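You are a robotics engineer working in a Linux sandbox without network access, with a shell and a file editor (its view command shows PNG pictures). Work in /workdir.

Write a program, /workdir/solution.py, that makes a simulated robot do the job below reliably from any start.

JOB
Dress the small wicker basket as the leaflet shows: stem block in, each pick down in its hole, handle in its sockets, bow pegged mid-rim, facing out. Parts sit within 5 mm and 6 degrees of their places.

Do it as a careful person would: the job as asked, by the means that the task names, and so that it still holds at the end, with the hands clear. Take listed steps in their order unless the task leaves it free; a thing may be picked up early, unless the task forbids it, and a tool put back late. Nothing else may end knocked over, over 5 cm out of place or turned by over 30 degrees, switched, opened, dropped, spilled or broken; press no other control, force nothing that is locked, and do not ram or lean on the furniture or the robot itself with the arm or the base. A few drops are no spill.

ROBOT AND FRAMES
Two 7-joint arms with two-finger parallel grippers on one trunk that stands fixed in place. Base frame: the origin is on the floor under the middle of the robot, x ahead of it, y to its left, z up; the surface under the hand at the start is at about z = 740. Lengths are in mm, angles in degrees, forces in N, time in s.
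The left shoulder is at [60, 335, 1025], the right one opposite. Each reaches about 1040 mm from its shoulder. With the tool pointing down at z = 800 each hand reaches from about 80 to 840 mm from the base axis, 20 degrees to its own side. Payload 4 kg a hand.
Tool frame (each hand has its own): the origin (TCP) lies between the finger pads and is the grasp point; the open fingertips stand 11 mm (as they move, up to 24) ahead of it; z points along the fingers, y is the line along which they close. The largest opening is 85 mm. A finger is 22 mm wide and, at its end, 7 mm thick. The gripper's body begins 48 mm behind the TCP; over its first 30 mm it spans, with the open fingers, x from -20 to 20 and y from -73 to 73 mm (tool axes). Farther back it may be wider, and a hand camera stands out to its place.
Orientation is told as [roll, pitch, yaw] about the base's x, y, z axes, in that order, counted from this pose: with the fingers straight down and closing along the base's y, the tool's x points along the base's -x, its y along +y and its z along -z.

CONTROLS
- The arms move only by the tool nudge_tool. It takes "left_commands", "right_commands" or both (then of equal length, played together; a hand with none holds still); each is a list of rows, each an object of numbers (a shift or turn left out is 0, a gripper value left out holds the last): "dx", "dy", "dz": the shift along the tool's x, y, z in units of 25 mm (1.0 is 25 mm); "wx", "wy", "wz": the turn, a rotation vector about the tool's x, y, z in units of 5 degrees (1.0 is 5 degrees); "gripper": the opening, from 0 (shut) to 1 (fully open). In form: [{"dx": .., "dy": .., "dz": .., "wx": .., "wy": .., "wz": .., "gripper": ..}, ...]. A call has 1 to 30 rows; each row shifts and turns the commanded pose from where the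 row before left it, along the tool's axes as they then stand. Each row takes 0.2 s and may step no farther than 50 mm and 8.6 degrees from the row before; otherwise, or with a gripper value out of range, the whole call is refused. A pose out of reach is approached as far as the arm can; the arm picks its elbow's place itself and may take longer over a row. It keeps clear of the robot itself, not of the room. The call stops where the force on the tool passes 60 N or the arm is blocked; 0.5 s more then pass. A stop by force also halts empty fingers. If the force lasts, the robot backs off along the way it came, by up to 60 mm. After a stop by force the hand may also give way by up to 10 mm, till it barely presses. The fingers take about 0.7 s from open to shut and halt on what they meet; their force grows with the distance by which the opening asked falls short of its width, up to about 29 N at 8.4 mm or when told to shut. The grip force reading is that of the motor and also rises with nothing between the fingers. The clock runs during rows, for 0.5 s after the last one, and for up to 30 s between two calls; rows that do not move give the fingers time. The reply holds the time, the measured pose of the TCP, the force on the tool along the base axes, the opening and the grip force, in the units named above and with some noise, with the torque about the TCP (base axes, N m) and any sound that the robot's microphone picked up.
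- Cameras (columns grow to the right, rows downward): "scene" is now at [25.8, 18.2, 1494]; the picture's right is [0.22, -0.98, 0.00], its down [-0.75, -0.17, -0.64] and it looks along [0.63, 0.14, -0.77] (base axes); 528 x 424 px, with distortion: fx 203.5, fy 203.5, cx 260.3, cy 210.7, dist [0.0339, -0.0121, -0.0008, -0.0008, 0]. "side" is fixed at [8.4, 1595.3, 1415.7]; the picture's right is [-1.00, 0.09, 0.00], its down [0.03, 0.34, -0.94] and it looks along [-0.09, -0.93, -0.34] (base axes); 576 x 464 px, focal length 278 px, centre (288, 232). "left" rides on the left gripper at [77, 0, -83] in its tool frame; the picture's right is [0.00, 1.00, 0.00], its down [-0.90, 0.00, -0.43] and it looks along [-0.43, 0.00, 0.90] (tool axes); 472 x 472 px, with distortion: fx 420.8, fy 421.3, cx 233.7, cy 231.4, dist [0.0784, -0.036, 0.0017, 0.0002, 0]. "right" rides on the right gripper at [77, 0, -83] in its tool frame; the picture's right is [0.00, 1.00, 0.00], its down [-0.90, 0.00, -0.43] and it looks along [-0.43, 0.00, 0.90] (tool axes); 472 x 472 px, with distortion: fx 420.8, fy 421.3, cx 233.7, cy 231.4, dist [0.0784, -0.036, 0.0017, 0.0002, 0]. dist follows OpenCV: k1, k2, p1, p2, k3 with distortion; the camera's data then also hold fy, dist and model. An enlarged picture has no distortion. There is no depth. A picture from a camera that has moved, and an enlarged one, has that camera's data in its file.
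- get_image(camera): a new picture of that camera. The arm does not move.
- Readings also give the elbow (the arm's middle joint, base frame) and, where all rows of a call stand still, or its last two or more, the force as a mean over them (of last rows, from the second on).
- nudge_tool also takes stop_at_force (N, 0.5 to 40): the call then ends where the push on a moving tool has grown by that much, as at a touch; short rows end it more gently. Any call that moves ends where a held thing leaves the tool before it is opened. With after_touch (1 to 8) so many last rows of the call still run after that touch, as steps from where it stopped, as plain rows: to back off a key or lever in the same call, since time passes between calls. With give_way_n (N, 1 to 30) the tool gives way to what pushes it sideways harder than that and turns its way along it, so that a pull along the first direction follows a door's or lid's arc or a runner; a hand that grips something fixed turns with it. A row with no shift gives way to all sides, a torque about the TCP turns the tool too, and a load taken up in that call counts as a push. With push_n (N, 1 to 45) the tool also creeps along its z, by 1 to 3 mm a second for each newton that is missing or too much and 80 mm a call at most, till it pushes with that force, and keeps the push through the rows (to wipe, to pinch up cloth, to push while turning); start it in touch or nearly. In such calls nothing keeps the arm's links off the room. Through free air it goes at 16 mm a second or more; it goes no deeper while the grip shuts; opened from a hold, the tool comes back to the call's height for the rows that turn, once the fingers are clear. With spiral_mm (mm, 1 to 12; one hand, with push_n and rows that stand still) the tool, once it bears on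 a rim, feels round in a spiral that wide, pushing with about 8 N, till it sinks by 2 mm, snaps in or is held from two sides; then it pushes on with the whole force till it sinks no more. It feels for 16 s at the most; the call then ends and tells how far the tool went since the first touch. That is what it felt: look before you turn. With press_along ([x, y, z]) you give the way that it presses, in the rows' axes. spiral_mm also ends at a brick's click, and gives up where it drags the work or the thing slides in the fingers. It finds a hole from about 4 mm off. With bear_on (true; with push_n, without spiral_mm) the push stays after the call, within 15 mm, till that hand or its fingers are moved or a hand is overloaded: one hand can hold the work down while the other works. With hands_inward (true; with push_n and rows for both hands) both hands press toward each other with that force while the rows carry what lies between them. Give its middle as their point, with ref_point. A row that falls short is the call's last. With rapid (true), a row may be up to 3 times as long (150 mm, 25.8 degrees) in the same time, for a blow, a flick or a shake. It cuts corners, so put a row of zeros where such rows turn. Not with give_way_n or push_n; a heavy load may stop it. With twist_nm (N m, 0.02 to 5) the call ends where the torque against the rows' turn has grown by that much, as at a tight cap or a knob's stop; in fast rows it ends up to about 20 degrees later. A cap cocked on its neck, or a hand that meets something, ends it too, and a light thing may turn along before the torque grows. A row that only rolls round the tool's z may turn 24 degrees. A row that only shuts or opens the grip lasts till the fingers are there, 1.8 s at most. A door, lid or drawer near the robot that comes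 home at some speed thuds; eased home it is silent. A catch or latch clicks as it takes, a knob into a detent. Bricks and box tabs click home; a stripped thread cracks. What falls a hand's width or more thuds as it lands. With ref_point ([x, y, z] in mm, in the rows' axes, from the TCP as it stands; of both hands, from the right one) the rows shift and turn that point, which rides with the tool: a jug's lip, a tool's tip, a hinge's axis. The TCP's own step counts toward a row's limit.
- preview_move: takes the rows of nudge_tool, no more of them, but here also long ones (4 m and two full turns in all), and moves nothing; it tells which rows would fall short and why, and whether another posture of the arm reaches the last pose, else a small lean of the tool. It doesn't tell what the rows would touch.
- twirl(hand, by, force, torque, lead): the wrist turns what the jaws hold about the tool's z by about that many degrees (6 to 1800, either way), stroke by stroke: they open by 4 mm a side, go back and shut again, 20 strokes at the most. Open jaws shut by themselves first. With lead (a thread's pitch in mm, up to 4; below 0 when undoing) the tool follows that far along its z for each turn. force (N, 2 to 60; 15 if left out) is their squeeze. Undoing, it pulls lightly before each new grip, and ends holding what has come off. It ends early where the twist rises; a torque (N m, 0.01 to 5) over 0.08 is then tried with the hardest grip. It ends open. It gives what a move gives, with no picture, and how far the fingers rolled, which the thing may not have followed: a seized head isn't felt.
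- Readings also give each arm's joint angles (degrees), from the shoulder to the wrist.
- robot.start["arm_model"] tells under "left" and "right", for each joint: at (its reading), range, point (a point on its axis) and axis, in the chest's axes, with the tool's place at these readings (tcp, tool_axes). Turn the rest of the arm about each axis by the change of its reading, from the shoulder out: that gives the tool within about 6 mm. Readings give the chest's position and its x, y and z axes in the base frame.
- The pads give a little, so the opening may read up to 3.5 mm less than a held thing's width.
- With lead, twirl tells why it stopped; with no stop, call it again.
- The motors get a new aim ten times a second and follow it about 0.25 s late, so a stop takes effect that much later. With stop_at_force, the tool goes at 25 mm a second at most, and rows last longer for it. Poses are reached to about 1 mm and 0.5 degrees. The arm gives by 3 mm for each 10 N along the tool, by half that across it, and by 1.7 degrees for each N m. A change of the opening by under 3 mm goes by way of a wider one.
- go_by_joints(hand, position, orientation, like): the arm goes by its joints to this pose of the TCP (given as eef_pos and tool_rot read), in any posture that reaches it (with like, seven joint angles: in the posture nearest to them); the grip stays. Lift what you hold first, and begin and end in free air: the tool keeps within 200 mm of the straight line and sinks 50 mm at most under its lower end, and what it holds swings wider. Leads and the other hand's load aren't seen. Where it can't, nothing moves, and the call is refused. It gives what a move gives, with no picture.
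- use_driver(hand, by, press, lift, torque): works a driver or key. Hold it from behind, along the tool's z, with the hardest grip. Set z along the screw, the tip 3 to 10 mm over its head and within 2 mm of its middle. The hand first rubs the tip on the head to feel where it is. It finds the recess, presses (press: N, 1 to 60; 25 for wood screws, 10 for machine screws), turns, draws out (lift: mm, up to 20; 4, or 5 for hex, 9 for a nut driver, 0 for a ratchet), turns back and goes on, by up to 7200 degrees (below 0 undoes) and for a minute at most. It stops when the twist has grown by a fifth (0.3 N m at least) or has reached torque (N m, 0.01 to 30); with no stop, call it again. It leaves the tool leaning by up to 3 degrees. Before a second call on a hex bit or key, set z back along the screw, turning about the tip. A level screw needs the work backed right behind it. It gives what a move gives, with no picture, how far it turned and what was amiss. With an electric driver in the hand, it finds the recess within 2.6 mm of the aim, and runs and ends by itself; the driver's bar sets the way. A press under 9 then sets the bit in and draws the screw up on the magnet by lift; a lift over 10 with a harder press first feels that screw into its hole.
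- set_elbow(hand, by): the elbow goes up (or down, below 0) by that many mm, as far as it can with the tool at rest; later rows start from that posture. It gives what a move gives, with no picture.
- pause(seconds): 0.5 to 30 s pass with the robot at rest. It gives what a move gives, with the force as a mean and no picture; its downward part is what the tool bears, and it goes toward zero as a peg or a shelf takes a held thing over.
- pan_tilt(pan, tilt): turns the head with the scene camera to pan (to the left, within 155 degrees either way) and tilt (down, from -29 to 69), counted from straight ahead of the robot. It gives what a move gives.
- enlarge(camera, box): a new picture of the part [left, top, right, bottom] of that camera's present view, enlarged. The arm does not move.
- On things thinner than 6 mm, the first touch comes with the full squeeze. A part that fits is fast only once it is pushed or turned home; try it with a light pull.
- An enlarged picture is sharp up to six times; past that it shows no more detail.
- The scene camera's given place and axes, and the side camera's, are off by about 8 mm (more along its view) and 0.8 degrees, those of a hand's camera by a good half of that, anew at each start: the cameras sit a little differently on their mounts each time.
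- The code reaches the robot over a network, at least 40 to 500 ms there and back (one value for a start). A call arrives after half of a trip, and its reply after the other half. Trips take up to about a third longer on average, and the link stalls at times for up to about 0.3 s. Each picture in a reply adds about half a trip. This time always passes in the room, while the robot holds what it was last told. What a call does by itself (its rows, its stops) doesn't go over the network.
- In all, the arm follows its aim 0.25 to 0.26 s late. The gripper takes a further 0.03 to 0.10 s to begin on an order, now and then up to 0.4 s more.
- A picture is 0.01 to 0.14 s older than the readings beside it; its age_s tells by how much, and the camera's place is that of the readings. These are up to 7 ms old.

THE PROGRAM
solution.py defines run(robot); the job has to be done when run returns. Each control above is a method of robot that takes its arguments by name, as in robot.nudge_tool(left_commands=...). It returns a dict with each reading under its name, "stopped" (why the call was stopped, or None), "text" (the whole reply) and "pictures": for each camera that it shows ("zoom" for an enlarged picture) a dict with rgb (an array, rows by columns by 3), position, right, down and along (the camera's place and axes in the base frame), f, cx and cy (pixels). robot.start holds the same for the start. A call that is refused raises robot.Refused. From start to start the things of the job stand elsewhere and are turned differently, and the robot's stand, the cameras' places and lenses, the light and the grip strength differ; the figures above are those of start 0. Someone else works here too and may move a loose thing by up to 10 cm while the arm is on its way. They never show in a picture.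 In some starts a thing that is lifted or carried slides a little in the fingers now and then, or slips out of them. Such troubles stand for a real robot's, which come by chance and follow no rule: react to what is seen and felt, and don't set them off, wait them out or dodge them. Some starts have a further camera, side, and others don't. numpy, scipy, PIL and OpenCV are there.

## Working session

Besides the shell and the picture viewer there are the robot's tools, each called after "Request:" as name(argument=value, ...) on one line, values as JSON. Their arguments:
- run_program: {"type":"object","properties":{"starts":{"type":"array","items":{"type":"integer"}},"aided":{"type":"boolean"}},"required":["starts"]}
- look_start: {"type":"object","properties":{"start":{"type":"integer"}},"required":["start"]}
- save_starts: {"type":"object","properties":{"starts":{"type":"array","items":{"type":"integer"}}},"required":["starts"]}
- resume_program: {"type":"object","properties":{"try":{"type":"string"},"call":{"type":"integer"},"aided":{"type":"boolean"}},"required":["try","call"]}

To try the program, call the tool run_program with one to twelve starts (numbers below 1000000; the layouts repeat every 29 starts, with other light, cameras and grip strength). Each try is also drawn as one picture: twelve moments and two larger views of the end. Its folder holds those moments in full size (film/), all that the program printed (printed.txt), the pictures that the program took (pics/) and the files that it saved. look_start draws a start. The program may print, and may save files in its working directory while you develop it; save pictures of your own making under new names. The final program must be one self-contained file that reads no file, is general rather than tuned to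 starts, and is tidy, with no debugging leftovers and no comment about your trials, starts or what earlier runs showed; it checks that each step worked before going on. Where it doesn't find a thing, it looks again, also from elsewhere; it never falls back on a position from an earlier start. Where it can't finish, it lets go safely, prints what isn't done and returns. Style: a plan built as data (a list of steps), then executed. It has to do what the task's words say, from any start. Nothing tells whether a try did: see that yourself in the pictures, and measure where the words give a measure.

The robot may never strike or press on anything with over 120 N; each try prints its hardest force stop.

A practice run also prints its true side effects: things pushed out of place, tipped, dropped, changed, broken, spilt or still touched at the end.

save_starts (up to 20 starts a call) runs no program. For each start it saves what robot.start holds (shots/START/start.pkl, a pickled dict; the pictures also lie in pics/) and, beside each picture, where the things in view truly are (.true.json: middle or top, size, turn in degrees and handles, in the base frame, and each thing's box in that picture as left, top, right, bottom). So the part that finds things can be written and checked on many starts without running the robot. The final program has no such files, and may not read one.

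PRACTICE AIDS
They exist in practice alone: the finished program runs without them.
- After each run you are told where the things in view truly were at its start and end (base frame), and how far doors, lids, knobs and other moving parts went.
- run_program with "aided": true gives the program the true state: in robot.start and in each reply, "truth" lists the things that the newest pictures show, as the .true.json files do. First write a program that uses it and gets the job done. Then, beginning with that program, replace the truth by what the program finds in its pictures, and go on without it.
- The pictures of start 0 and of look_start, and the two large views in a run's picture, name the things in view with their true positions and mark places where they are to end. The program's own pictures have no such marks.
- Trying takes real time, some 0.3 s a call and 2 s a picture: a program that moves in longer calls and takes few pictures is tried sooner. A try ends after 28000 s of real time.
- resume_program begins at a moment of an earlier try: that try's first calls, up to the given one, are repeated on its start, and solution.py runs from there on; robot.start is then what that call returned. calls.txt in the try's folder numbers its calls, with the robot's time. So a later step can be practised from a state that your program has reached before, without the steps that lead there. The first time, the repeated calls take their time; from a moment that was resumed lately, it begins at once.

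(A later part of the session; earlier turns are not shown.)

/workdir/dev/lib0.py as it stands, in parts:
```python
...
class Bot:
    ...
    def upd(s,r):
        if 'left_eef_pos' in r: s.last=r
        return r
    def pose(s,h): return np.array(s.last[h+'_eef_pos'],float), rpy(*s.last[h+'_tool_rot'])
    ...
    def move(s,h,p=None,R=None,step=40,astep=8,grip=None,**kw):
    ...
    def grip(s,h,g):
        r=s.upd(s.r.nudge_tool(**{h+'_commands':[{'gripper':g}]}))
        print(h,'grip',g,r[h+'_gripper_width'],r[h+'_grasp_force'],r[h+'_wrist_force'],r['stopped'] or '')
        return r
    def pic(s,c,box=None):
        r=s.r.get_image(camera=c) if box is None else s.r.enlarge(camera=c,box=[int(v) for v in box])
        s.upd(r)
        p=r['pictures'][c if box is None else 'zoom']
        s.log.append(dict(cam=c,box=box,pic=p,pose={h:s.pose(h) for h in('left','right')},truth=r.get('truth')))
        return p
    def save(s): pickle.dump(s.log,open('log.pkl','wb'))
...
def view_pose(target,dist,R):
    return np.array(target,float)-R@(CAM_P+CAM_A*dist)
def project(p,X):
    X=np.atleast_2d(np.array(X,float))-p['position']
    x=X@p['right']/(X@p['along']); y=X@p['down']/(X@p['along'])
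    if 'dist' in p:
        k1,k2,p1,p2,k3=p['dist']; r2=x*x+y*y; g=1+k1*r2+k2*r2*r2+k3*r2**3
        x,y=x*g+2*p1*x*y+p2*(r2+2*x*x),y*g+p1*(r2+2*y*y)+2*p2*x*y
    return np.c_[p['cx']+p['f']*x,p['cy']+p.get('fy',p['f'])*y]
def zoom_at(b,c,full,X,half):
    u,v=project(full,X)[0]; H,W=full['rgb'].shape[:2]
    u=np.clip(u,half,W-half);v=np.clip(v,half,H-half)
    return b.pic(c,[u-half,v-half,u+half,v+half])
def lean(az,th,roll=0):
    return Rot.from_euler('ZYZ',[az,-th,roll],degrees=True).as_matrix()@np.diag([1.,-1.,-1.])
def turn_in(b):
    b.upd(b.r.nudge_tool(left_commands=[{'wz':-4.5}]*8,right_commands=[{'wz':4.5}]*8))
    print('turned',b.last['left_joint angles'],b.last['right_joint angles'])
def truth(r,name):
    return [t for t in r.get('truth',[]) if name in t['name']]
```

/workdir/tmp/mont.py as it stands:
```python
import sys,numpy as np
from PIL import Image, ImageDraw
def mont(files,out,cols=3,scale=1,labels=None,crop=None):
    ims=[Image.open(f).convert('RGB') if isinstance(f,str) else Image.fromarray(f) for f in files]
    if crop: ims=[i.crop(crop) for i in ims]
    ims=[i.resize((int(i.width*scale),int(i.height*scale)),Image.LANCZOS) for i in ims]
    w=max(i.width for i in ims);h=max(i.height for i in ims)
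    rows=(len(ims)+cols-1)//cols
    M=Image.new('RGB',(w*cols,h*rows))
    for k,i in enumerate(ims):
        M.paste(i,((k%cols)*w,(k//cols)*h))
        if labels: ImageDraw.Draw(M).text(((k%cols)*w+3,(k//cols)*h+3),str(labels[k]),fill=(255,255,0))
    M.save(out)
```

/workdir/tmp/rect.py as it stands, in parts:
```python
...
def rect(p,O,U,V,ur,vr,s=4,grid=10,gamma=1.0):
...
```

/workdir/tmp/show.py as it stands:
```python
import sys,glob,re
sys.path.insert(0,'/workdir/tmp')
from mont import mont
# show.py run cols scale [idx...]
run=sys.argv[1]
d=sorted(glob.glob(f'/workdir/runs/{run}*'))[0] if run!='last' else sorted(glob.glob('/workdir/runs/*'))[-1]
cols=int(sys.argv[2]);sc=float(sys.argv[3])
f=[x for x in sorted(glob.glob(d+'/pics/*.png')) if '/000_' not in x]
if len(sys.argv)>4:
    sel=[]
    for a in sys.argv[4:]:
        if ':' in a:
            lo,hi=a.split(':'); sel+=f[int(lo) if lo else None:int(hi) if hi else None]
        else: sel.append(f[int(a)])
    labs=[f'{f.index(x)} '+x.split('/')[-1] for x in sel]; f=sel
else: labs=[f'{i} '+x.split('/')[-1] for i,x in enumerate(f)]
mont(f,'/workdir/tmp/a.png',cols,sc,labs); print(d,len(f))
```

View /workdir/tmp/a.png

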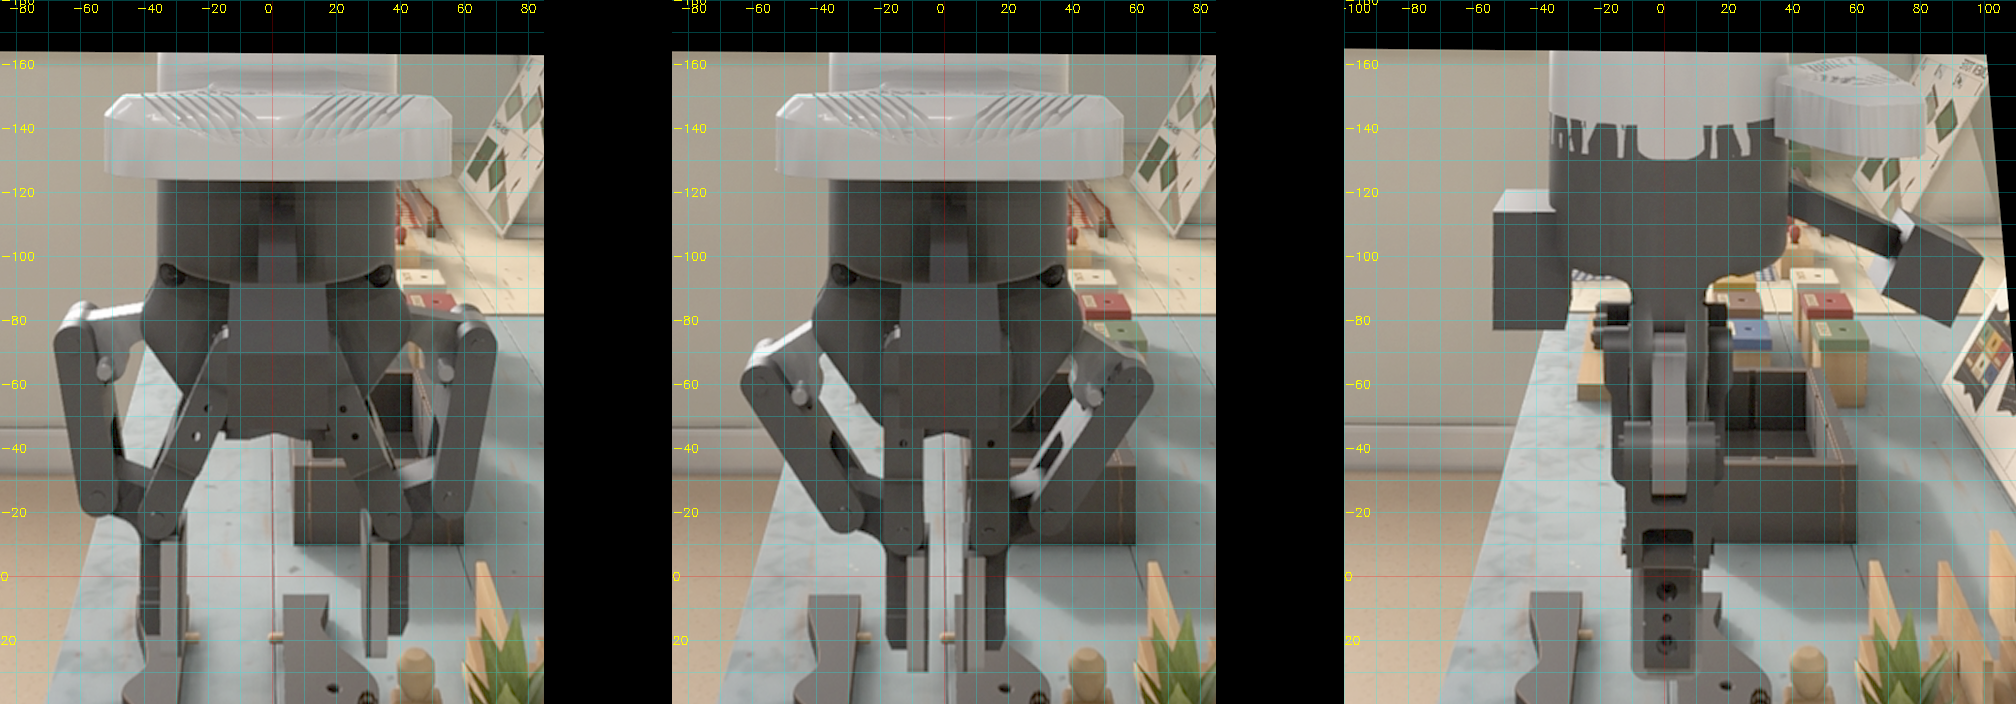

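```bash
cd /workdir; cat > dev/e5.py <<'E'
def run(robot):
    b=Bot(robot); b.verbose=False
    turn_in(b)
    blk=np.array([488,193,785.]); bas=np.array([623,144,850.])
    b.move('right',[400,-350,1100],lean(0,10))
    for az,th,d in ((0,25,330),(-70,15,300),(50,5,340),(-20,55,330)):
        R=lean(az,th); b.move('left',view_pose(blk,d,R),R); b.pic('left')
    for az,th,d in ((0,25,330),(-60,35,330)):
        R=lean(az,th); b.move('left',view_pose(bas,d,R),R); f=b.pic('left')
        for s in(-1,1): zoom_at(b,'left',f,bas+[-7*s,141*s,-5],50)
    b.move('left',[400,400,1100],lean(0,10))
    for az,th,d in ((30,35,330),(90,25,300),(0,20,380)):
        R=lean(az,th); b.move('right',view_pose(blk-[0,30,0],d,R),R); b.pic('right')
    b.move('right',[450,-150,1100],lean(30,25))
    b.verbose=True
    R=lean(-90,0)
    b.move('left',[488,193,960],R,grip=0.85)
    b.move('left',[488,193,785+20-9],R,step=20)
    b.grip('left',0)
    b.move('left',[488,193,940],R,step=20)
    print(truth(robot.get_image(camera='left'),'block'))
    R=lean(-87,0)
    b.move('left',[623,144,940],R,step=20)
    b.move('left',[623,144,860],R,step=10)
    r=b.move('left',[623,144,795],R,step=3,stop_at_force=4)
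    b.pic('left');print(truth(b.last,'block'),truth(b.last,'basket'))
    b.pic('scene',[225,165,305,235])
    b.move('left',b.pose('left')[0]+[0,0,2],R)
    b.grip('left',62/85)
    b.pic('left');print(truth(b.last,'block'),truth(b.last,'basket'))
    b.move('left',[623,144,1000],R,step=20)
    b.verbose=False
    R=lean(0,25); b.move('left',view_pose(bas,330,R),R); f=b.pic('left')
    print(truth(b.last,'block'),truth(b.last,'basket'))
    # handle
    R=lean(0,0)
    b.move('left',[555,558,1030],R,grip=0.5)
    b.move('left',[555,558,943+12],R,step=20)
    b.grip('left',0)
    b.move('left',[555,558,1100],R,step=20)
    b.move('left',[470,330,1100],R)
    R=lean(90,80); b.move('right',view_pose([470,330,980],430,R),R); f=b.pic('right')
    print(truth(b.last,'handle'))
    for s in(-1,1): zoom_at(b,'right',f,[470+141*s,330,915],50)
    b.pic('left')
    b.save()
E
cat dev/lib0.py dev/e5.py > solution.py
```

```text
(no output)
```

Request:
run_program(starts=[0], aided=true)

```text
start 0: the program ran to its end; ended at 79 s after 52 calls; force stops 0; side effects: basket arch is still touched; picture: runs/008_start0/film.png
truly, at the start (base frame, mm): small wicker basket middle [623.0, 144.0, 795.0], turned -87.0 degrees; drilled stem block middle [488.0, 193.0, 762.0], turned -90.0 degrees; red berry pick middle [495.0, -141.0, 827.0], turned -90.0 degrees; cotton boll pick middle [420.0, 383.0, 825.0], turned -90.0 degrees; yellow star pick middle [421.0, -64.0, 833.0], turned -90.0 degrees; yellow star pick middle [496.0, 460.0, 833.0], turned -90.0 degrees; cotton boll pick middle [420.0, -141.0, 825.0], turned -90.0 degrees; red berry pick middle [421.0, 459.0, 827.0], turned -90.0 degrees; eucalyptus pick middle [494.0, 383.0, 835.0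], turned -90.0 degrees; willow leaf pick middle [569.0, -64.0, 853.0], turned -90.0 degrees; willow leaf pick middle [569.0, 460.0, 853.0], turned -90.0 degrees; willow leaf pick middle [569.0, -140.0, 853.0], turned -90.0 degrees; willow leaf pick middle [569.0, 385.0, 853.0], turned -90.0 degrees; eucalyptus pick middle [494.0, -65.0, 835.0], turned -90.0 degrees; twisted basket handle middle [555.0, 558.0, 849.0], turned 0.0 degrees; pegged gingham bow middle [539.0, -238.0, 826.0], turned -90.0 degrees
truly, at the end (base frame, mm): small wicker basket middle [622.0, 144.0, 795.0], turned -87.0 degrees; drilled stem block middle [622.0, 144.0, 768.0], turned -86.0 degrees; red berry pick middle [495.0, -141.0, 827.0], turned -90.0 degrees; cotton boll pick middle [420.0, 383.0, 825.0], turned -90.0 degrees; yellow star pick middle [421.0, -64.0, 833.0], turned -90.0 degrees; yellow star pick middle [496.0, 460.0, 833.0], turned -90.0 degrees; cotton boll pick middle [420.0, -141.0, 825.0], turned -90.0 degrees; red berry pick middle [421.0, 459.0, 827.0], turned -90.0 degrees; eucalyptus pick middle [494.0, 383.0, 835.0], turned -90.0 degrees; willow leaf pick middle [569.0, -64.0, 853.0], turned -90.0 degrees; willow leaf pick middle [569.0, 460.0, 853.0], turned -90.0 degrees; willow leaf pick middle [569.0, -140.0, 853.0], turned -90.0 degrees; willow leaf pick middle [569.0, 385.0, 853.0], turned -90.0 degrees; eucalyptus pick middle [494.0, -65.0, 835.0], turned -90.0 degrees; twisted basket handle middle [467.0, 331.0, 996.0], turned 0.0 degrees; pegged gingham bow middle [539.0, -238.0, 826.0], turned -90.0 degrees
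t': 0, 'foot_top_z': [883.0, 930.0]}]
left to [623. 144. 940.] [ 0.  0. 93.] err [ 0.7 -0.6 -1.2] 0.2 F [0.7, 1.0, -2.8] w 56.0 J [38.7, 48.4, 46.7, 63.0, -33.5, 80.9, 89.2] 
left to [623. 144. 860.] [ 0.  0. 93.] err [-1.5  2.5  0.4] 0.1 F [-0.4, 0.5, -2.9] w 56.0 J [39.1, 52.6, 44.8, 70.6, -36.4, 70.7, 92.5] 
left to [623. 144. 795.] [ 0.  0. 93.] err [-0.2  1.4 30. ] 0.1 F [0.3, 0.0, -1.5] w 56.0 J [38.9, 55.4, 44.0, 72.1, -38.3, 67.1, 93.8] stopped in row 14 (left hand): the force on the tool changed by as much as was asked; the commanded pose now lies on the row's line, as far along as the tool got
[{'name': 'drilled stem block', 'centre': [623.0, 145.0, 791.0], 'size': [252.0, 56.0, 45.0], 'yaw': -87.0, 'tilt': 0, 'foot_top_z': [768.0, 815.0]}] [{'name': 'small wicker basket', 'centre': [623.0, 144.0, 795.0], 'size': [319.0, 123.0, 110.0], 'yaw': -87.0, 'tilt': 0, 'foot_top_z': [740.0, 850.0]}, {'name': 'twisted basket handle', 'centre': [555.0, 558.0, 849.0], 'size': [296.0, 14.0, 202.0], 'yaw': 0.0, 'tilt': 2, 'foot_top_z': [748.0, 950.0]}]
left to [622.8 145.4 827. ] [ 0.  0. 93.] err [0.2 0.1 0.4] 0.1 F [0.4, -0.3, -2.6] w 56.0 J [39.0, 55.2, 44.0, 72.0, -38.2, 67.3, 93.7] 
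left grip 0.7294117647058823 61.5 0.0 [0.0, 0.6, 0.8] 
[{'name': 'drilled stem block', 'centre': [622.0, 144.0, 768.0], 'size': [252.0, 56.0, 45.0], 'yaw': -86.0, 'tilt': 0, 'foot_top_z': [746.0, 791.0]}] [{'name': 'small wicker basket', 'centre': [622.0, 144.0, 795.0], 'size': [319.0, 123.0, 110.0], 'yaw': -87.0, 'tilt': 0, 'foot_top_z': [740.0, 850.0]}, {'name': 'twisted basket handle', 'centre': [555.0, 558.0, 849.0], 'size': [296.0, 14.0, 202.0], 'yaw': 0.0, 'tilt': 2, 'foot_top_z': [748.0, 950.0]}]
left to [ 623.  144. 1000.] [ 0.  0. 93.] err [-1.9 -0.4 -1.4] 0.4 F [0.0, 0.7, -0.2] w 61.5 J [37.9, 46.0, 48.0, 55.8, -32.0, 89.4, 87.2] 
[{'name': 'drilled stem block', 'centre': [622.0, 144.0, 768.0], 'size': [252.0, 56.0, 45.0], 'yaw': -86.0, 'tilt': 0, 'foot_top_z': [746.0, 791.0]}] [{'name': 'small wicker basket', 'centre': [622.0, 144.0, 795.0], 'size': [319.0, 123.0, 110.0], 'yaw': -87.0, 'tilt': 0, 'foot_top_z': [740.0, 850.0]}, {'name': 'twisted basket handle', 'centre': [555.0, 558.0, 849.0], 'size': [296.0, 14.0, 202.0], 'yaw': 0.0, 'tilt': 2, 'foot_top_z': [748.0, 950.0]}]
left grip 0 13.6 28.9 [1.4, -0.1, -0.7] 
[{'name': 'twisted basket handle', 'centre': [467.0, 331.0, 996.0], 'size': [296.0, 14.0, 202.0], 'yaw': 0.0, 'tilt': 0, 'foot_top_z': [895.0, 1097.0]}]
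```

```bash
cd /workdir; cut -c1-330 runs/008*/printed.txt; python3 tmp/show.py last 6 0.7
```

```text
turned [84.2, 16.7, 91.6, 85.3, -16.8, 94.8, 5.9] [64.3, 24.0, 56.0, 70.7, -19.7, 95.1, -12.6]
left to [488. 193. 960.] [ 0.  0. 90.] err [-2.7 -0.3 -0.2] 0.4 F [0.9, -0.3, 0.1] w 72.5 J [52.1, 29.0, 51.7, 95.2, -24.2, 67.4, 95.6] 
left to [488. 193. 796.] [ 0.  0. 90.] err [ 0.9 -0.5  0.4] 0.3 F [-0.2, 0.8, 0.4] w 72.5 J [44.3, 43.5, 41.5, 105.9, -39.8, 46.1, 108.2] 
left grip 0 56.0 29.3 [-1.4, 0.2, 0.3] 
left to [488. 193. 940.] [ 0.  0. 90.] err [ 0.7 -2.5  0.5] 0.0 F [-0.1, -0.1, -2.3] w 56.0 J [51.7, 31.4, 52.0, 96.0, -26.8, 65.9, 97.5] 
[{'name': 'drilled stem block', 'centre': [489.0, 190.0, 907.0], 'size': [252.0, 56.0, 45.0], 'yaw': -90.0, 'tilt': 0, 'foot_top_z': [883.0, 930.0]}]
left to [623. 144. 940.] [ 0.  0. 93.] err [ 0.7 -0.6 -1.2] 0.2 F [0.7, 1.0, -2.8] w 56.0 J [38.7, 48.4, 46.7, 63.0, -33.5, 80.9, 89.2] 
left to [623. 144. 860.] [ 0.  0. 93.] err [-1.5  2.5  0.4] 0.1 F [-0.4, 0.5, -2.9] w 56.0 J [39.1, 52.6, 44.8, 70.6, -36.4, 70.7, 92.5] 
left to [623. 144. 795.] [ 0.  0. 93.] err [-0.2  1.4 30. ] 0.1 F [0.3, 0.0, -1.5] w 56.0 J [38.9, 55.4, 44.0, 72.1, -38.3, 67.1, 93.8] stopped in row 14 (left hand): the force on the tool changed by as much as was asked; the commanded pose now lies on the row's line, as far along as the tool got
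[{'name': 'drilled stem block', 'centre': [623.0, 145.0, 791.0], 'size': [252.0, 56.0, 45.0], 'yaw': -87.0, 'tilt': 0, 'foot_top_z': [768.0, 815.0]}] [{'name': 'small wicker basket', 'centre': [623.0, 144.0, 795.0], 'size': [319.0, 123.0, 110.0], 'yaw': -87.0, 'tilt': 0, 'foot_top_z': [740.0, 850.0]}, {'name': 'twisted basket ha
left to [622.8 145.4 827. ] [ 0.  0. 93.] err [0.2 0.1 0.4] 0.1 F [0.4, -0.3, -2.6] w 56.0 J [39.0, 55.2, 44.0, 72.0, -38.2, 67.3, 93.7] 
left grip 0.7294117647058823 61.5 0.0 [0.0, 0.6, 0.8] 
[{'name': 'drilled stem block', 'centre': [622.0, 144.0, 768.0], 'size': [252.0, 56.0, 45.0], 'yaw': -86.0, 'tilt': 0, 'foot_top_z': [746.0, 791.0]}] [{'name': 'small wicker basket', 'centre': [622.0, 144.0, 795.0], 'size': [319.0, 123.0, 110.0], 'yaw': -87.0, 'tilt': 0, 'foot_top_z': [740.0, 850.0]}, {'name': 'twisted basket ha
left to [ 623.  144. 1000.] [ 0.  0. 93.] err [-1.9 -0.4 -1.4] 0.4 F [0.0, 0.7, -0.2] w 61.5 J [37.9, 46.0, 48.0, 55.8, -32.0, 89.4, 87.2] 
[{'name': 'drilled stem block', 'centre': [622.0, 144.0, 768.0], 'size': [252.0, 56.0, 45.0], 'yaw': -86.0, 'tilt': 0, 'foot_top_z': [746.0, 791.0]}] [{'name': 'small wicker basket', 'centre': [622.0, 144.0, 795.0], 'size': [319.0, 123.0, 110.0], 'yaw': -87.0, 'tilt': 0, 'foot_top_z': [740.0, 850.0]}, {'name': 'twisted basket ha
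left grip 0 13.6 28.9 [1.4, -0.1, -0.7] 
[{'name': 'twisted basket handle', 'centre': [467.0, 331.0, 996.0], 'size': [296.0, 14.0, 202.0], 'yaw': 0.0, 'tilt': 0, 'foot_top_z': [895.0, 1097.0]}]
/workdir/runs/008_start0 22
```

View /workdir/tmp/a.png

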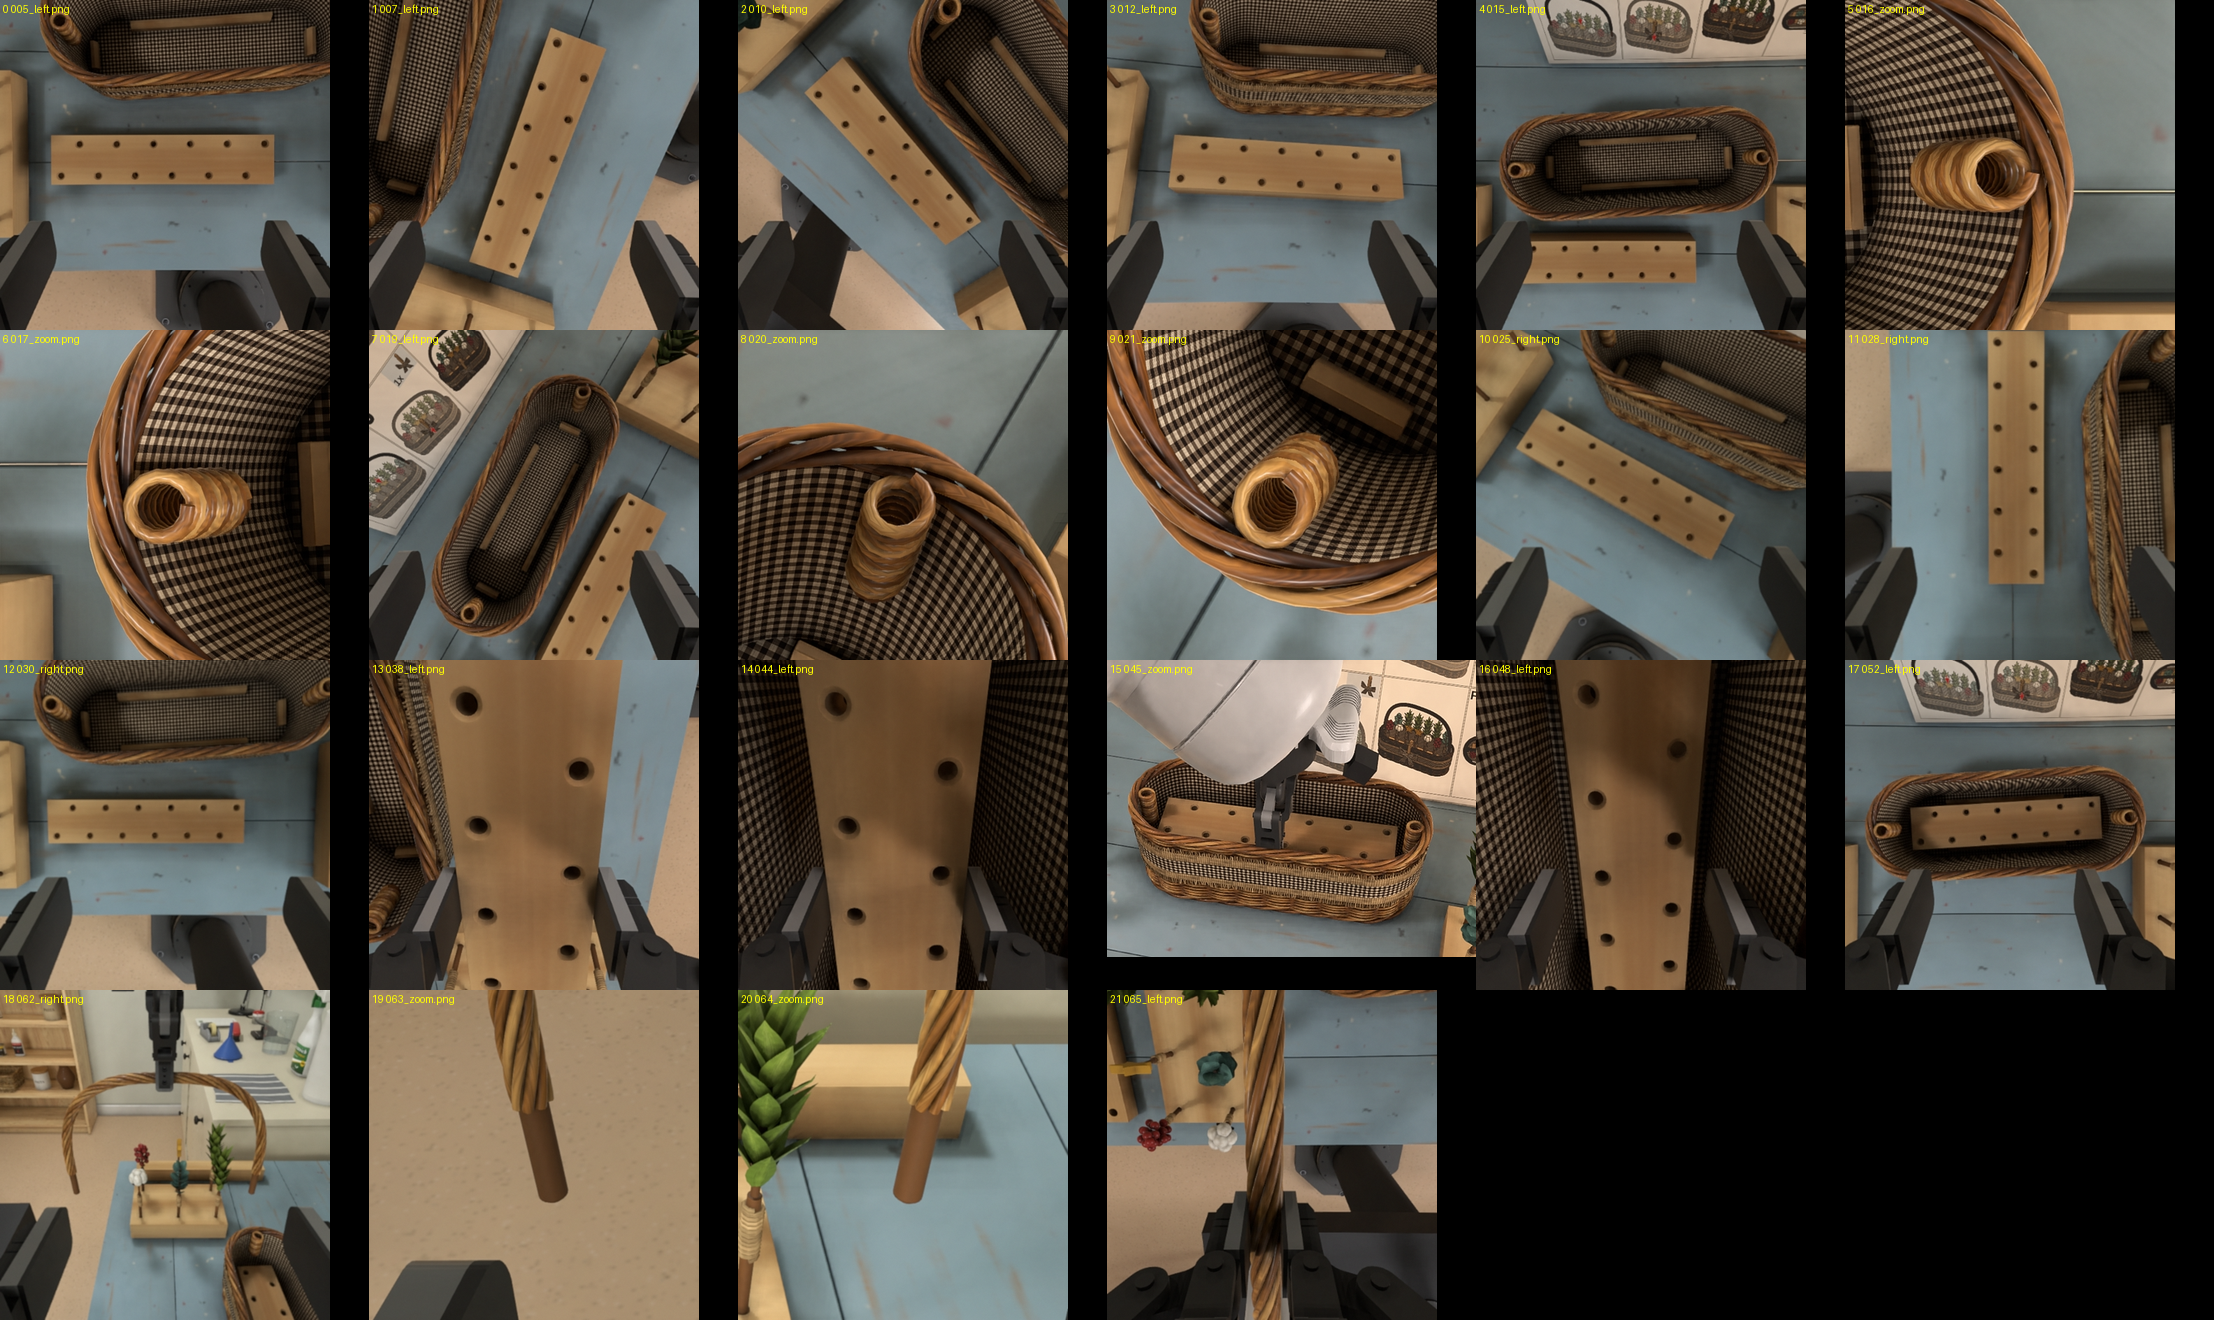

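```bash
cd /workdir; python3 -c "
import sys;sys.path.insert(0,'tmp')
from rect import *; from mont import mont
L=pickle.load(open('runs/008_start0/log.pkl','rb'))
ims=[]
for i in (0,1,3,10):
    ims.append(rect(L[i]['pic'],[488,193,785],[0,-1,0],[-1,0,0],(-140,140),(-40,40),3,grid=0))
ims.append(rect(L[16]['pic'],[622,144,791],[0,-1,0],[-1,0,0],(-140,140),(-40,40),3,grid=0))
ims.append(rect(L[13]['pic'],[623,145,814],[0,-1,0],[-1,0,0],(-20,120),(-20,30),6,grid=0))
mont(ims,'tmp/a.png',2)
print([ (i,l['cam'],l['box']) for i,l in enumerate(L)])
"
```

```text
[(0, 'left', None), (1, 'left', None), (2, 'left', None), (3, 'left', None), (4, 'left', None), (5, 'left', [np.float64(362.6049665111626), np.float64(171.84581048928877), np.float64(462.6049665111626), np.float64(271.84581048928874)]), (6, 'left', [np.float64(7.419901927820263), np.float64(189.10339120655755), np.float64(107.41990192782026), np.float64(289.10339120655755)]), (7, 'left', None), (8, 'left', [np.float64(257.787093995883), np.float64(35.08206800862558), np.float64(357.787093995883), np.float64(135.08206800862558)]), (9, 'left', [np.float64(92.3336401338068), np.float64(353.83403352090005), np.float64(192.3336401338068), np.float64(453.83403352090005)]), (10, 'right', None), (11, 'right', None), (12, 'right', None), (13, 'left', None), (14, 'scene', [225, 165, 305, 235]), (15, 'left', None), (16, 'left', None), (17, 'right', None), (18, 'right', [np.float64(54.08504299966381), np.float64(228.83099533622033), np.float64(154.0850429996638), np.float64(328.8309953362203)]), (19, 'right', [np.float64(309.3536747844306), np.float64(228.69420810083636), np.float64(409.3536747844306), np.float64(328.69420810083636)]), (20, 'left', None)]
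```

View /workdir/tmp/a.png

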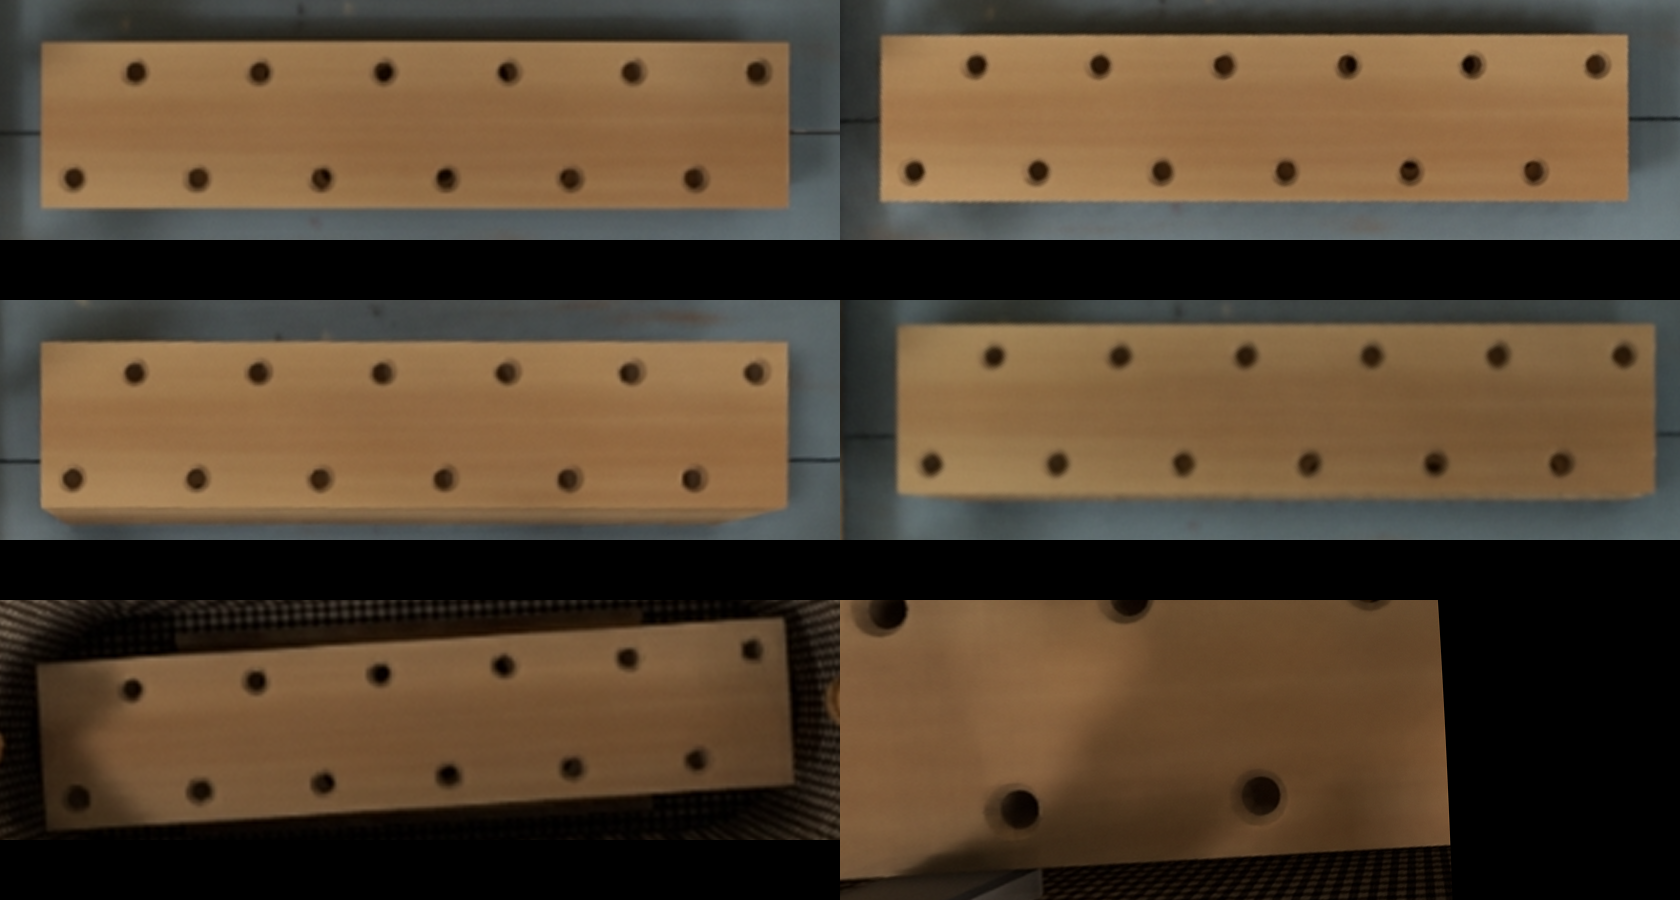

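```bash
cd /workdir; cat > tmp/cal.py <<'E'
import sys;sys.path.insert(0,'/workdir/tmp')
from rect import *
from scipy.optimize import least_squares
L=pickle.load(open('runs/008_start0/log.pkl','rb'))
H=np.array([(18,94.5-42*i) for i in range(6)]+[(-18,115.5-42*i) for i in range(6)])
def holes(x,y,yaw,z):
    c,s=np.cos(np.radians(yaw)),np.sin(np.radians(yaw))
    return np.c_[x+c*H[:,0]-s*H[:,1],y+s*H[:,0]+c*H[:,1],np.full(12,z)]
def corr(p,c):
    A=np.c_[p['right'],p['down'],p['along']]; u,_,vt=np.linalg.svd(A);A=u@vt
    B=A@Rot.from_rotvec(np.radians(c[3:])).as_matrix()
    q=dict(p);q['position']=p['position']+A@c[:3];q['right'],q['down'],q['along']=B.T
    return q
def find(p,X,r=9):
    s=5
    for it in range(2):
        im=rect(p,X,[1,0,0],[0,1,0],(-r,r+.01),(-r,r+.01),s,grid=0).astype(np.float32)[...,0]
        g=np.arange(im.shape[0])/s-r
        uu,vv=np.meshgrid(g,g)
        bg=np.percentile(im,70)
        d=np.clip((0.72*bg-im)/(0.25*bg),0,1)
        if it==0:
            k=cv2.GaussianBlur(d*(cv2.GaussianBlur(im,(0,0),3*s)>0.55*bg),(0,0),2*s); j=np.unravel_index(k.argmax(),k.shape)
            X=X+[uu[j],vv[j],0]; r=6
        else:
            d*=np.hypot(uu,vv)<5
            X=X+[(d*uu).sum()/d.sum(),(d*vv).sum()/d.sum(),0]
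            area=d.sum()/s/s
    return X,2*np.sqrt(area/np.pi)
obs=[]
for i in (0,1,2,3,10,11,12):
    p=L[i]['pic']
    for k,X in enumerate(holes(488,193,0,783.7)):
        uv=project(p,X)[0]
        if not(15<uv[0]<455 and 15<uv[1]<455) or (uv[1]>300 and (uv[0]<90 or uv[0]>370)): continue
        Y,dia=find(p,X)
        if 5<dia<8: obs.append((i,k,project(p,Y)[0],dia))
print(len(obs),np.mean([o[3] for o in obs]))
def res(v,free):
    P=holes(v[12],v[13],v[14],783.7+(v[15] if free else 0))
    P[:,:2]=v[12:14]+(P[:,:2]-v[12:14])*(1+(v[16]*1e-3 if free>1 else 0))
    out=[]
    cs={i:corr(L[i]['pic'],v[:6] if i<10 else v[6:12]) for i in set(o[0] for o in obs)}
    for i,k,uv,_ in obs: out.append(project(cs[i],P[k])[0]-uv)
    return np.r_[np.ravel(out),v[:12]/np.tile([5,5,5,.5,.5,.5],2)*.15,v[15:]*1e-4]
np.set_printoptions(precision=2,suppress=True,linewidth=150)
for free in(0,1,2):
    r=least_squares(res,np.r_[np.zeros(12),488,193,0,0,0],args=(free,),loss='soft_l1',f_scale=.3)
    e=r.fun[:2*len(obs)].reshape(-1,2)
    print(r.x,'rms',e.std())
    print(np.sqrt(np.diag(np.linalg.inv(r.jac.T@r.jac)))*0.15)
    for i in sorted(set(o[0] for o in obs)):
        m=np.array([o[0]==i for o in obs]); print('   ',i,m.sum(),e[m].mean(0),e[m].std(0))
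    if free==0: np.save('tmp/cal0.npy',r.x)
E
python3 tmp/cal.py
```

```text
83 6.7057886
[  0.77  -3.25  -3.68  -0.33   0.18   0.14  -1.33  -6.5   -0.08  -1.2   -0.85   0.31 487.52 193.    -0.15   0.     0.  ] rms 0.3837661167805175
[   0.39    0.46    0.11    0.08    0.07    0.1     0.41    0.48    0.2     0.08    0.07    0.1     0.04    0.04    0.1  1500.   1500.  ]
    0 12 [-0.1  -0.01] [0.18 0.08]
    1 12 [-0.2  -0.21] [0.14 0.1 ]
    2 12 [0.18 0.01] [0.12 0.12]
    3 12 [0.11 0.25] [0.2  0.17]
    10 11 [-0.7   0.45] [0.26 0.16]
    11 12 [ 0.22 -0.54] [0.17 0.5 ]
    12 12 [0.29 0.  ] [0.47 0.16]
[  1.92  -3.36  -4.81  -0.4   -0.03  -0.48  -0.35  -7.    -1.14  -1.27  -1.01  -0.28 487.33 193.1    0.45   1.09   0.  ] rms 0.37556118633925656
[   0.36    0.42    0.16    0.07    0.06    0.11    0.41    0.42    0.22    0.07    0.07    0.11    0.04    0.04    0.11    0.12 1500.  ]
    0 12 [-0.06 -0.14] [0.12 0.07]
    1 12 [-0.08 -0.12] [0.12 0.12]
    2 12 [0.06 0.18] [0.04 0.09]
    3 12 [0.08 0.1 ] [0.17 0.13]
    10 11 [-0.83  0.2 ] [0.28 0.15]
    11 12 [ 0.22 -0.45] [0.18 0.54]
    12 12 [0.34 0.06] [0.53 0.17]
[  1.19  -4.81 -11.89  -0.61   0.1    0.05  -4.19  -3.17  -8.2   -0.71  -0.33   0.25 487.39 192.9   -0.09   0.68  23.59] rms 0.2351835694685252
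[0.41 0.44 0.48 0.07 0.07 0.11 0.41 0.45 0.48 0.07 0.06 0.11 0.05 0.04 0.11 0.12 1.45]
    0 12 [0.11 0.03] [0.21 0.09]
    1 12 [-0.   -0.19] [0.14 0.24]
    2 12 [0.2  0.18] [0.14 0.14]
    3 12 [-0.33 -0.04] [0.17 0.17]
    10 11 [-0.33  0.11] [0.07 0.14]
    11 12 [ 0.13 -0.18] [0.12 0.29]
    12 12 [0.12 0.04] [0.09 0.08]/workdir/tmp/cal.py:27: RuntimeWarning: invalid value encountered in scalar divide
  X=X+[(d*uu).sum()/d.sum(),(d*vv).sum()/d.sum(),0]
```

```bash
cd /workdir; cat >> tmp/cal.py <<'E'
print('-----')
def fit(idx,mask,label):
    O=[o for o in obs if o[0] in idx]
    sig=np.array([5,5,5,.5,.5,.5, 50,50,10, 3, 20, 20,8,8,.05])*np.where(mask,1,1e-4)
    def res(v):
        P=holes(488+v[6],193+v[7],v[8],783.7+v[9]); P[:,:2]=P[:,:2].mean(0)+(P[:,:2]-P[:,:2].mean(0))*(1+v[10]*1e-3)
        cs={}
        for i in idx:
            q=corr(L[i]['pic'],v[:6]); q['f']=q['f']*(1+v[11]*1e-3);q['fy']=q['fy']*(1+v[11]*1e-3);q['cx']=q['cx']+v[12];q['cy']=q['cy']+v[13];q['dist']=q['dist']+[v[14],0,0,0,0];cs[i]=q
        return np.r_[np.ravel([project(cs[i],P[k])[0]-uv for i,k,uv,_ in O]),v/sig*.1]
    r=least_squares(res,np.zeros(15),x_scale=sig)
    e=r.fun[:2*len(O)].reshape(-1,2)
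    print(label,r.x,'rms %.3f'%e.std())
for idx in((0,1,2,3),(10,11,12)):
    fit(idx,[1]*9+[0,0,0,0,0,0],'base')
    fit(idx,[1]*9+[0,0,1,0,0,0],'f   ')
    fit(idx,[1]*9+[1,0,1,0,0,0],'f z ')
    fit(idx,[1]*9+[0,1,0,0,0,0],'scal')
    fit(idx,[1]*9+[0,0,1,1,1,0],'f c ')
    fit(idx,[1]*9+[0,0,1,1,1,1],'fck ')
    fit(idx,[1]*9+[1,1,1,1,1,1],'all ')
for i in (0,1,2,3,10,11,12): print(L[i]['pic']['age_s'])
E
python3 tmp/cal.py 2>/dev/null| sed -n '/-----/,$p'
```

```text
-----
base [ 2.89 -1.45 -3.98 -0.05 -0.22  0.55 -0.76  0.31 -0.58  0.    0.    0.   -0.   -0.    0.  ] rms 0.120
f    [ 2.83 -1.55 -5.19 -0.07 -0.21  0.54 -0.76  0.3  -0.58  0.    0.    3.82 -0.   -0.    0.  ] rms 0.119
f z  [ 3.29 -1.69 -4.19 -0.12 -0.29 -0.08 -0.84  0.35  0.04  0.81  0.   -1.73 -0.   -0.    0.  ] rms 0.081
scal [ 2.78 -1.75 -5.17 -0.1  -0.2   0.6  -0.75  0.28 -0.63  0.    3.81  0.   -0.   -0.    0.  ] rms 0.115
f c  [ 2.46 -1.61 -4.93 -0.03 -0.25  0.5  -0.74  0.3  -0.53  0.    0.    3.04 -0.81 -0.38  0.  ] rms 0.117
fck  [ 2.43 -1.59 -5.2  -0.02 -0.24  0.48 -0.74  0.3  -0.52  0.    0.    3.5  -0.75 -0.41  0.  ] rms 0.116
all  [ 2.88 -2.03 -5.02 -0.08 -0.28 -0.06 -0.81  0.31  0.01  0.76  2.99 -2.56 -0.49 -0.76  0.01] rms 0.074
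base [-4.98  2.05  0.78  0.12 -0.06 -0.04 -0.34 -1.65  0.17  0.    0.    0.    0.    0.    0.  ] rms 0.128
f    [-4.55  1.51 -1.54  0.04 -0.14  0.21 -0.21 -1.54 -0.07  0.    0.    7.14  0.    0.    0.  ] rms 0.121
f z  [-5.    0.66 -2.61 -0.11 -0.08  0.4  -0.24 -1.52 -0.26  0.69  0.    8.02 -0.    0.    0.  ] rms 0.111
scal [-4.71  1.38 -2.02  0.01 -0.13  0.19 -0.26 -1.27 -0.05  0.    8.48 -0.    0.    0.    0.  ] rms 0.118
f c  [-4.26  2.49 -2.06 -0.05 -0.11  0.06 -0.15 -1.65  0.08  0.    0.    8.53  0.41  1.93  0.  ] rms 0.114
fck  [-4.27  2.52 -2.21  0.   -0.13 -0.02 -0.19 -1.66  0.15  0.    0.    8.72  0.27  1.56  0.  ] rms 0.113
all  [-5.48  0.43 -3.1  -0.07 -0.11  0.27 -0.39 -1.49 -0.13  0.84  1.4   7.29 -0.79 -0.63  0.  ] rms 0.110
0.091
0.073
0.091
0.064
0.067
0.076
0.084
```

```bash
cd /workdir; cat > dev/e6.py <<'E'
def run(robot):
    b=Bot(robot); b.verbose=False
    T={t['name']:t for t in robot.start['truth']}
    turn_in(b)
    blk=np.array(T['drilled stem block']['centre'])+[0,0,22]
    def show(tag,h): print(tag,b.last[h+'_eef_pos'],b.last[h+'_tool_rot'],b.last['time_s'])
    b.move('right',[400,-350,1100],lean(0,10))
    show('moved','right')
    for i in range(3): b.upd(robot.pause(seconds=0.5)); show('pause','right')
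    for i in range(3): b.upd(robot.nudge_tool(right_commands=[{'dx':0}])); show('zero','right')
    for i in range(4): b.upd(robot.nudge_tool(right_commands=[{'dy':0.02}])); show('dy.5','right')
    for i in range(4): b.upd(robot.nudge_tool(right_commands=[{'dy':-0.02}])); show('-dy.5','right')
    for i in range(2):
        b.upd(robot.nudge_tool(right_commands=[{'dy':-1.6}]*3)); show('-120','right')
        b.upd(robot.pause(seconds=0.5)); show('pause','right')
        b.upd(robot.nudge_tool(right_commands=[{'dy':1.6}]*3)); show('+120','right')
        b.upd(robot.pause(seconds=0.5)); show('pause','right')
    for h,views in (('left',((0,25,330),(-70,15,300),(-110,30,300),(-60,50,380),(-20,55,330),(0,25,230),(50,5,340),(90,10,330),(0,10,420),(-45,30,260))),
                    ('right',((30,35,330),(90,25,300),(120,30,300),(60,50,380),(20,55,330),(0,25,230),(-30,5,340),(0,20,380),(45,30,260),(45,30,430)))):
        for az,th,d in views:
            R=lean(az,th); b.move(h,view_pose(blk,d,R),R); b.upd(robot.pause(seconds=0.5)); b.pic(h)
        b.move(h,[400,400 if h=='left' else -350,1100],lean(0,10))
    f=b.pic('scene'); zoom_at(b,'scene',f,blk,50)
    b.pic('scene',[130,140,390,300])
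    b.save()
E
cat dev/lib0.py dev/e6.py > solution.py
```

```text
(no output)
```

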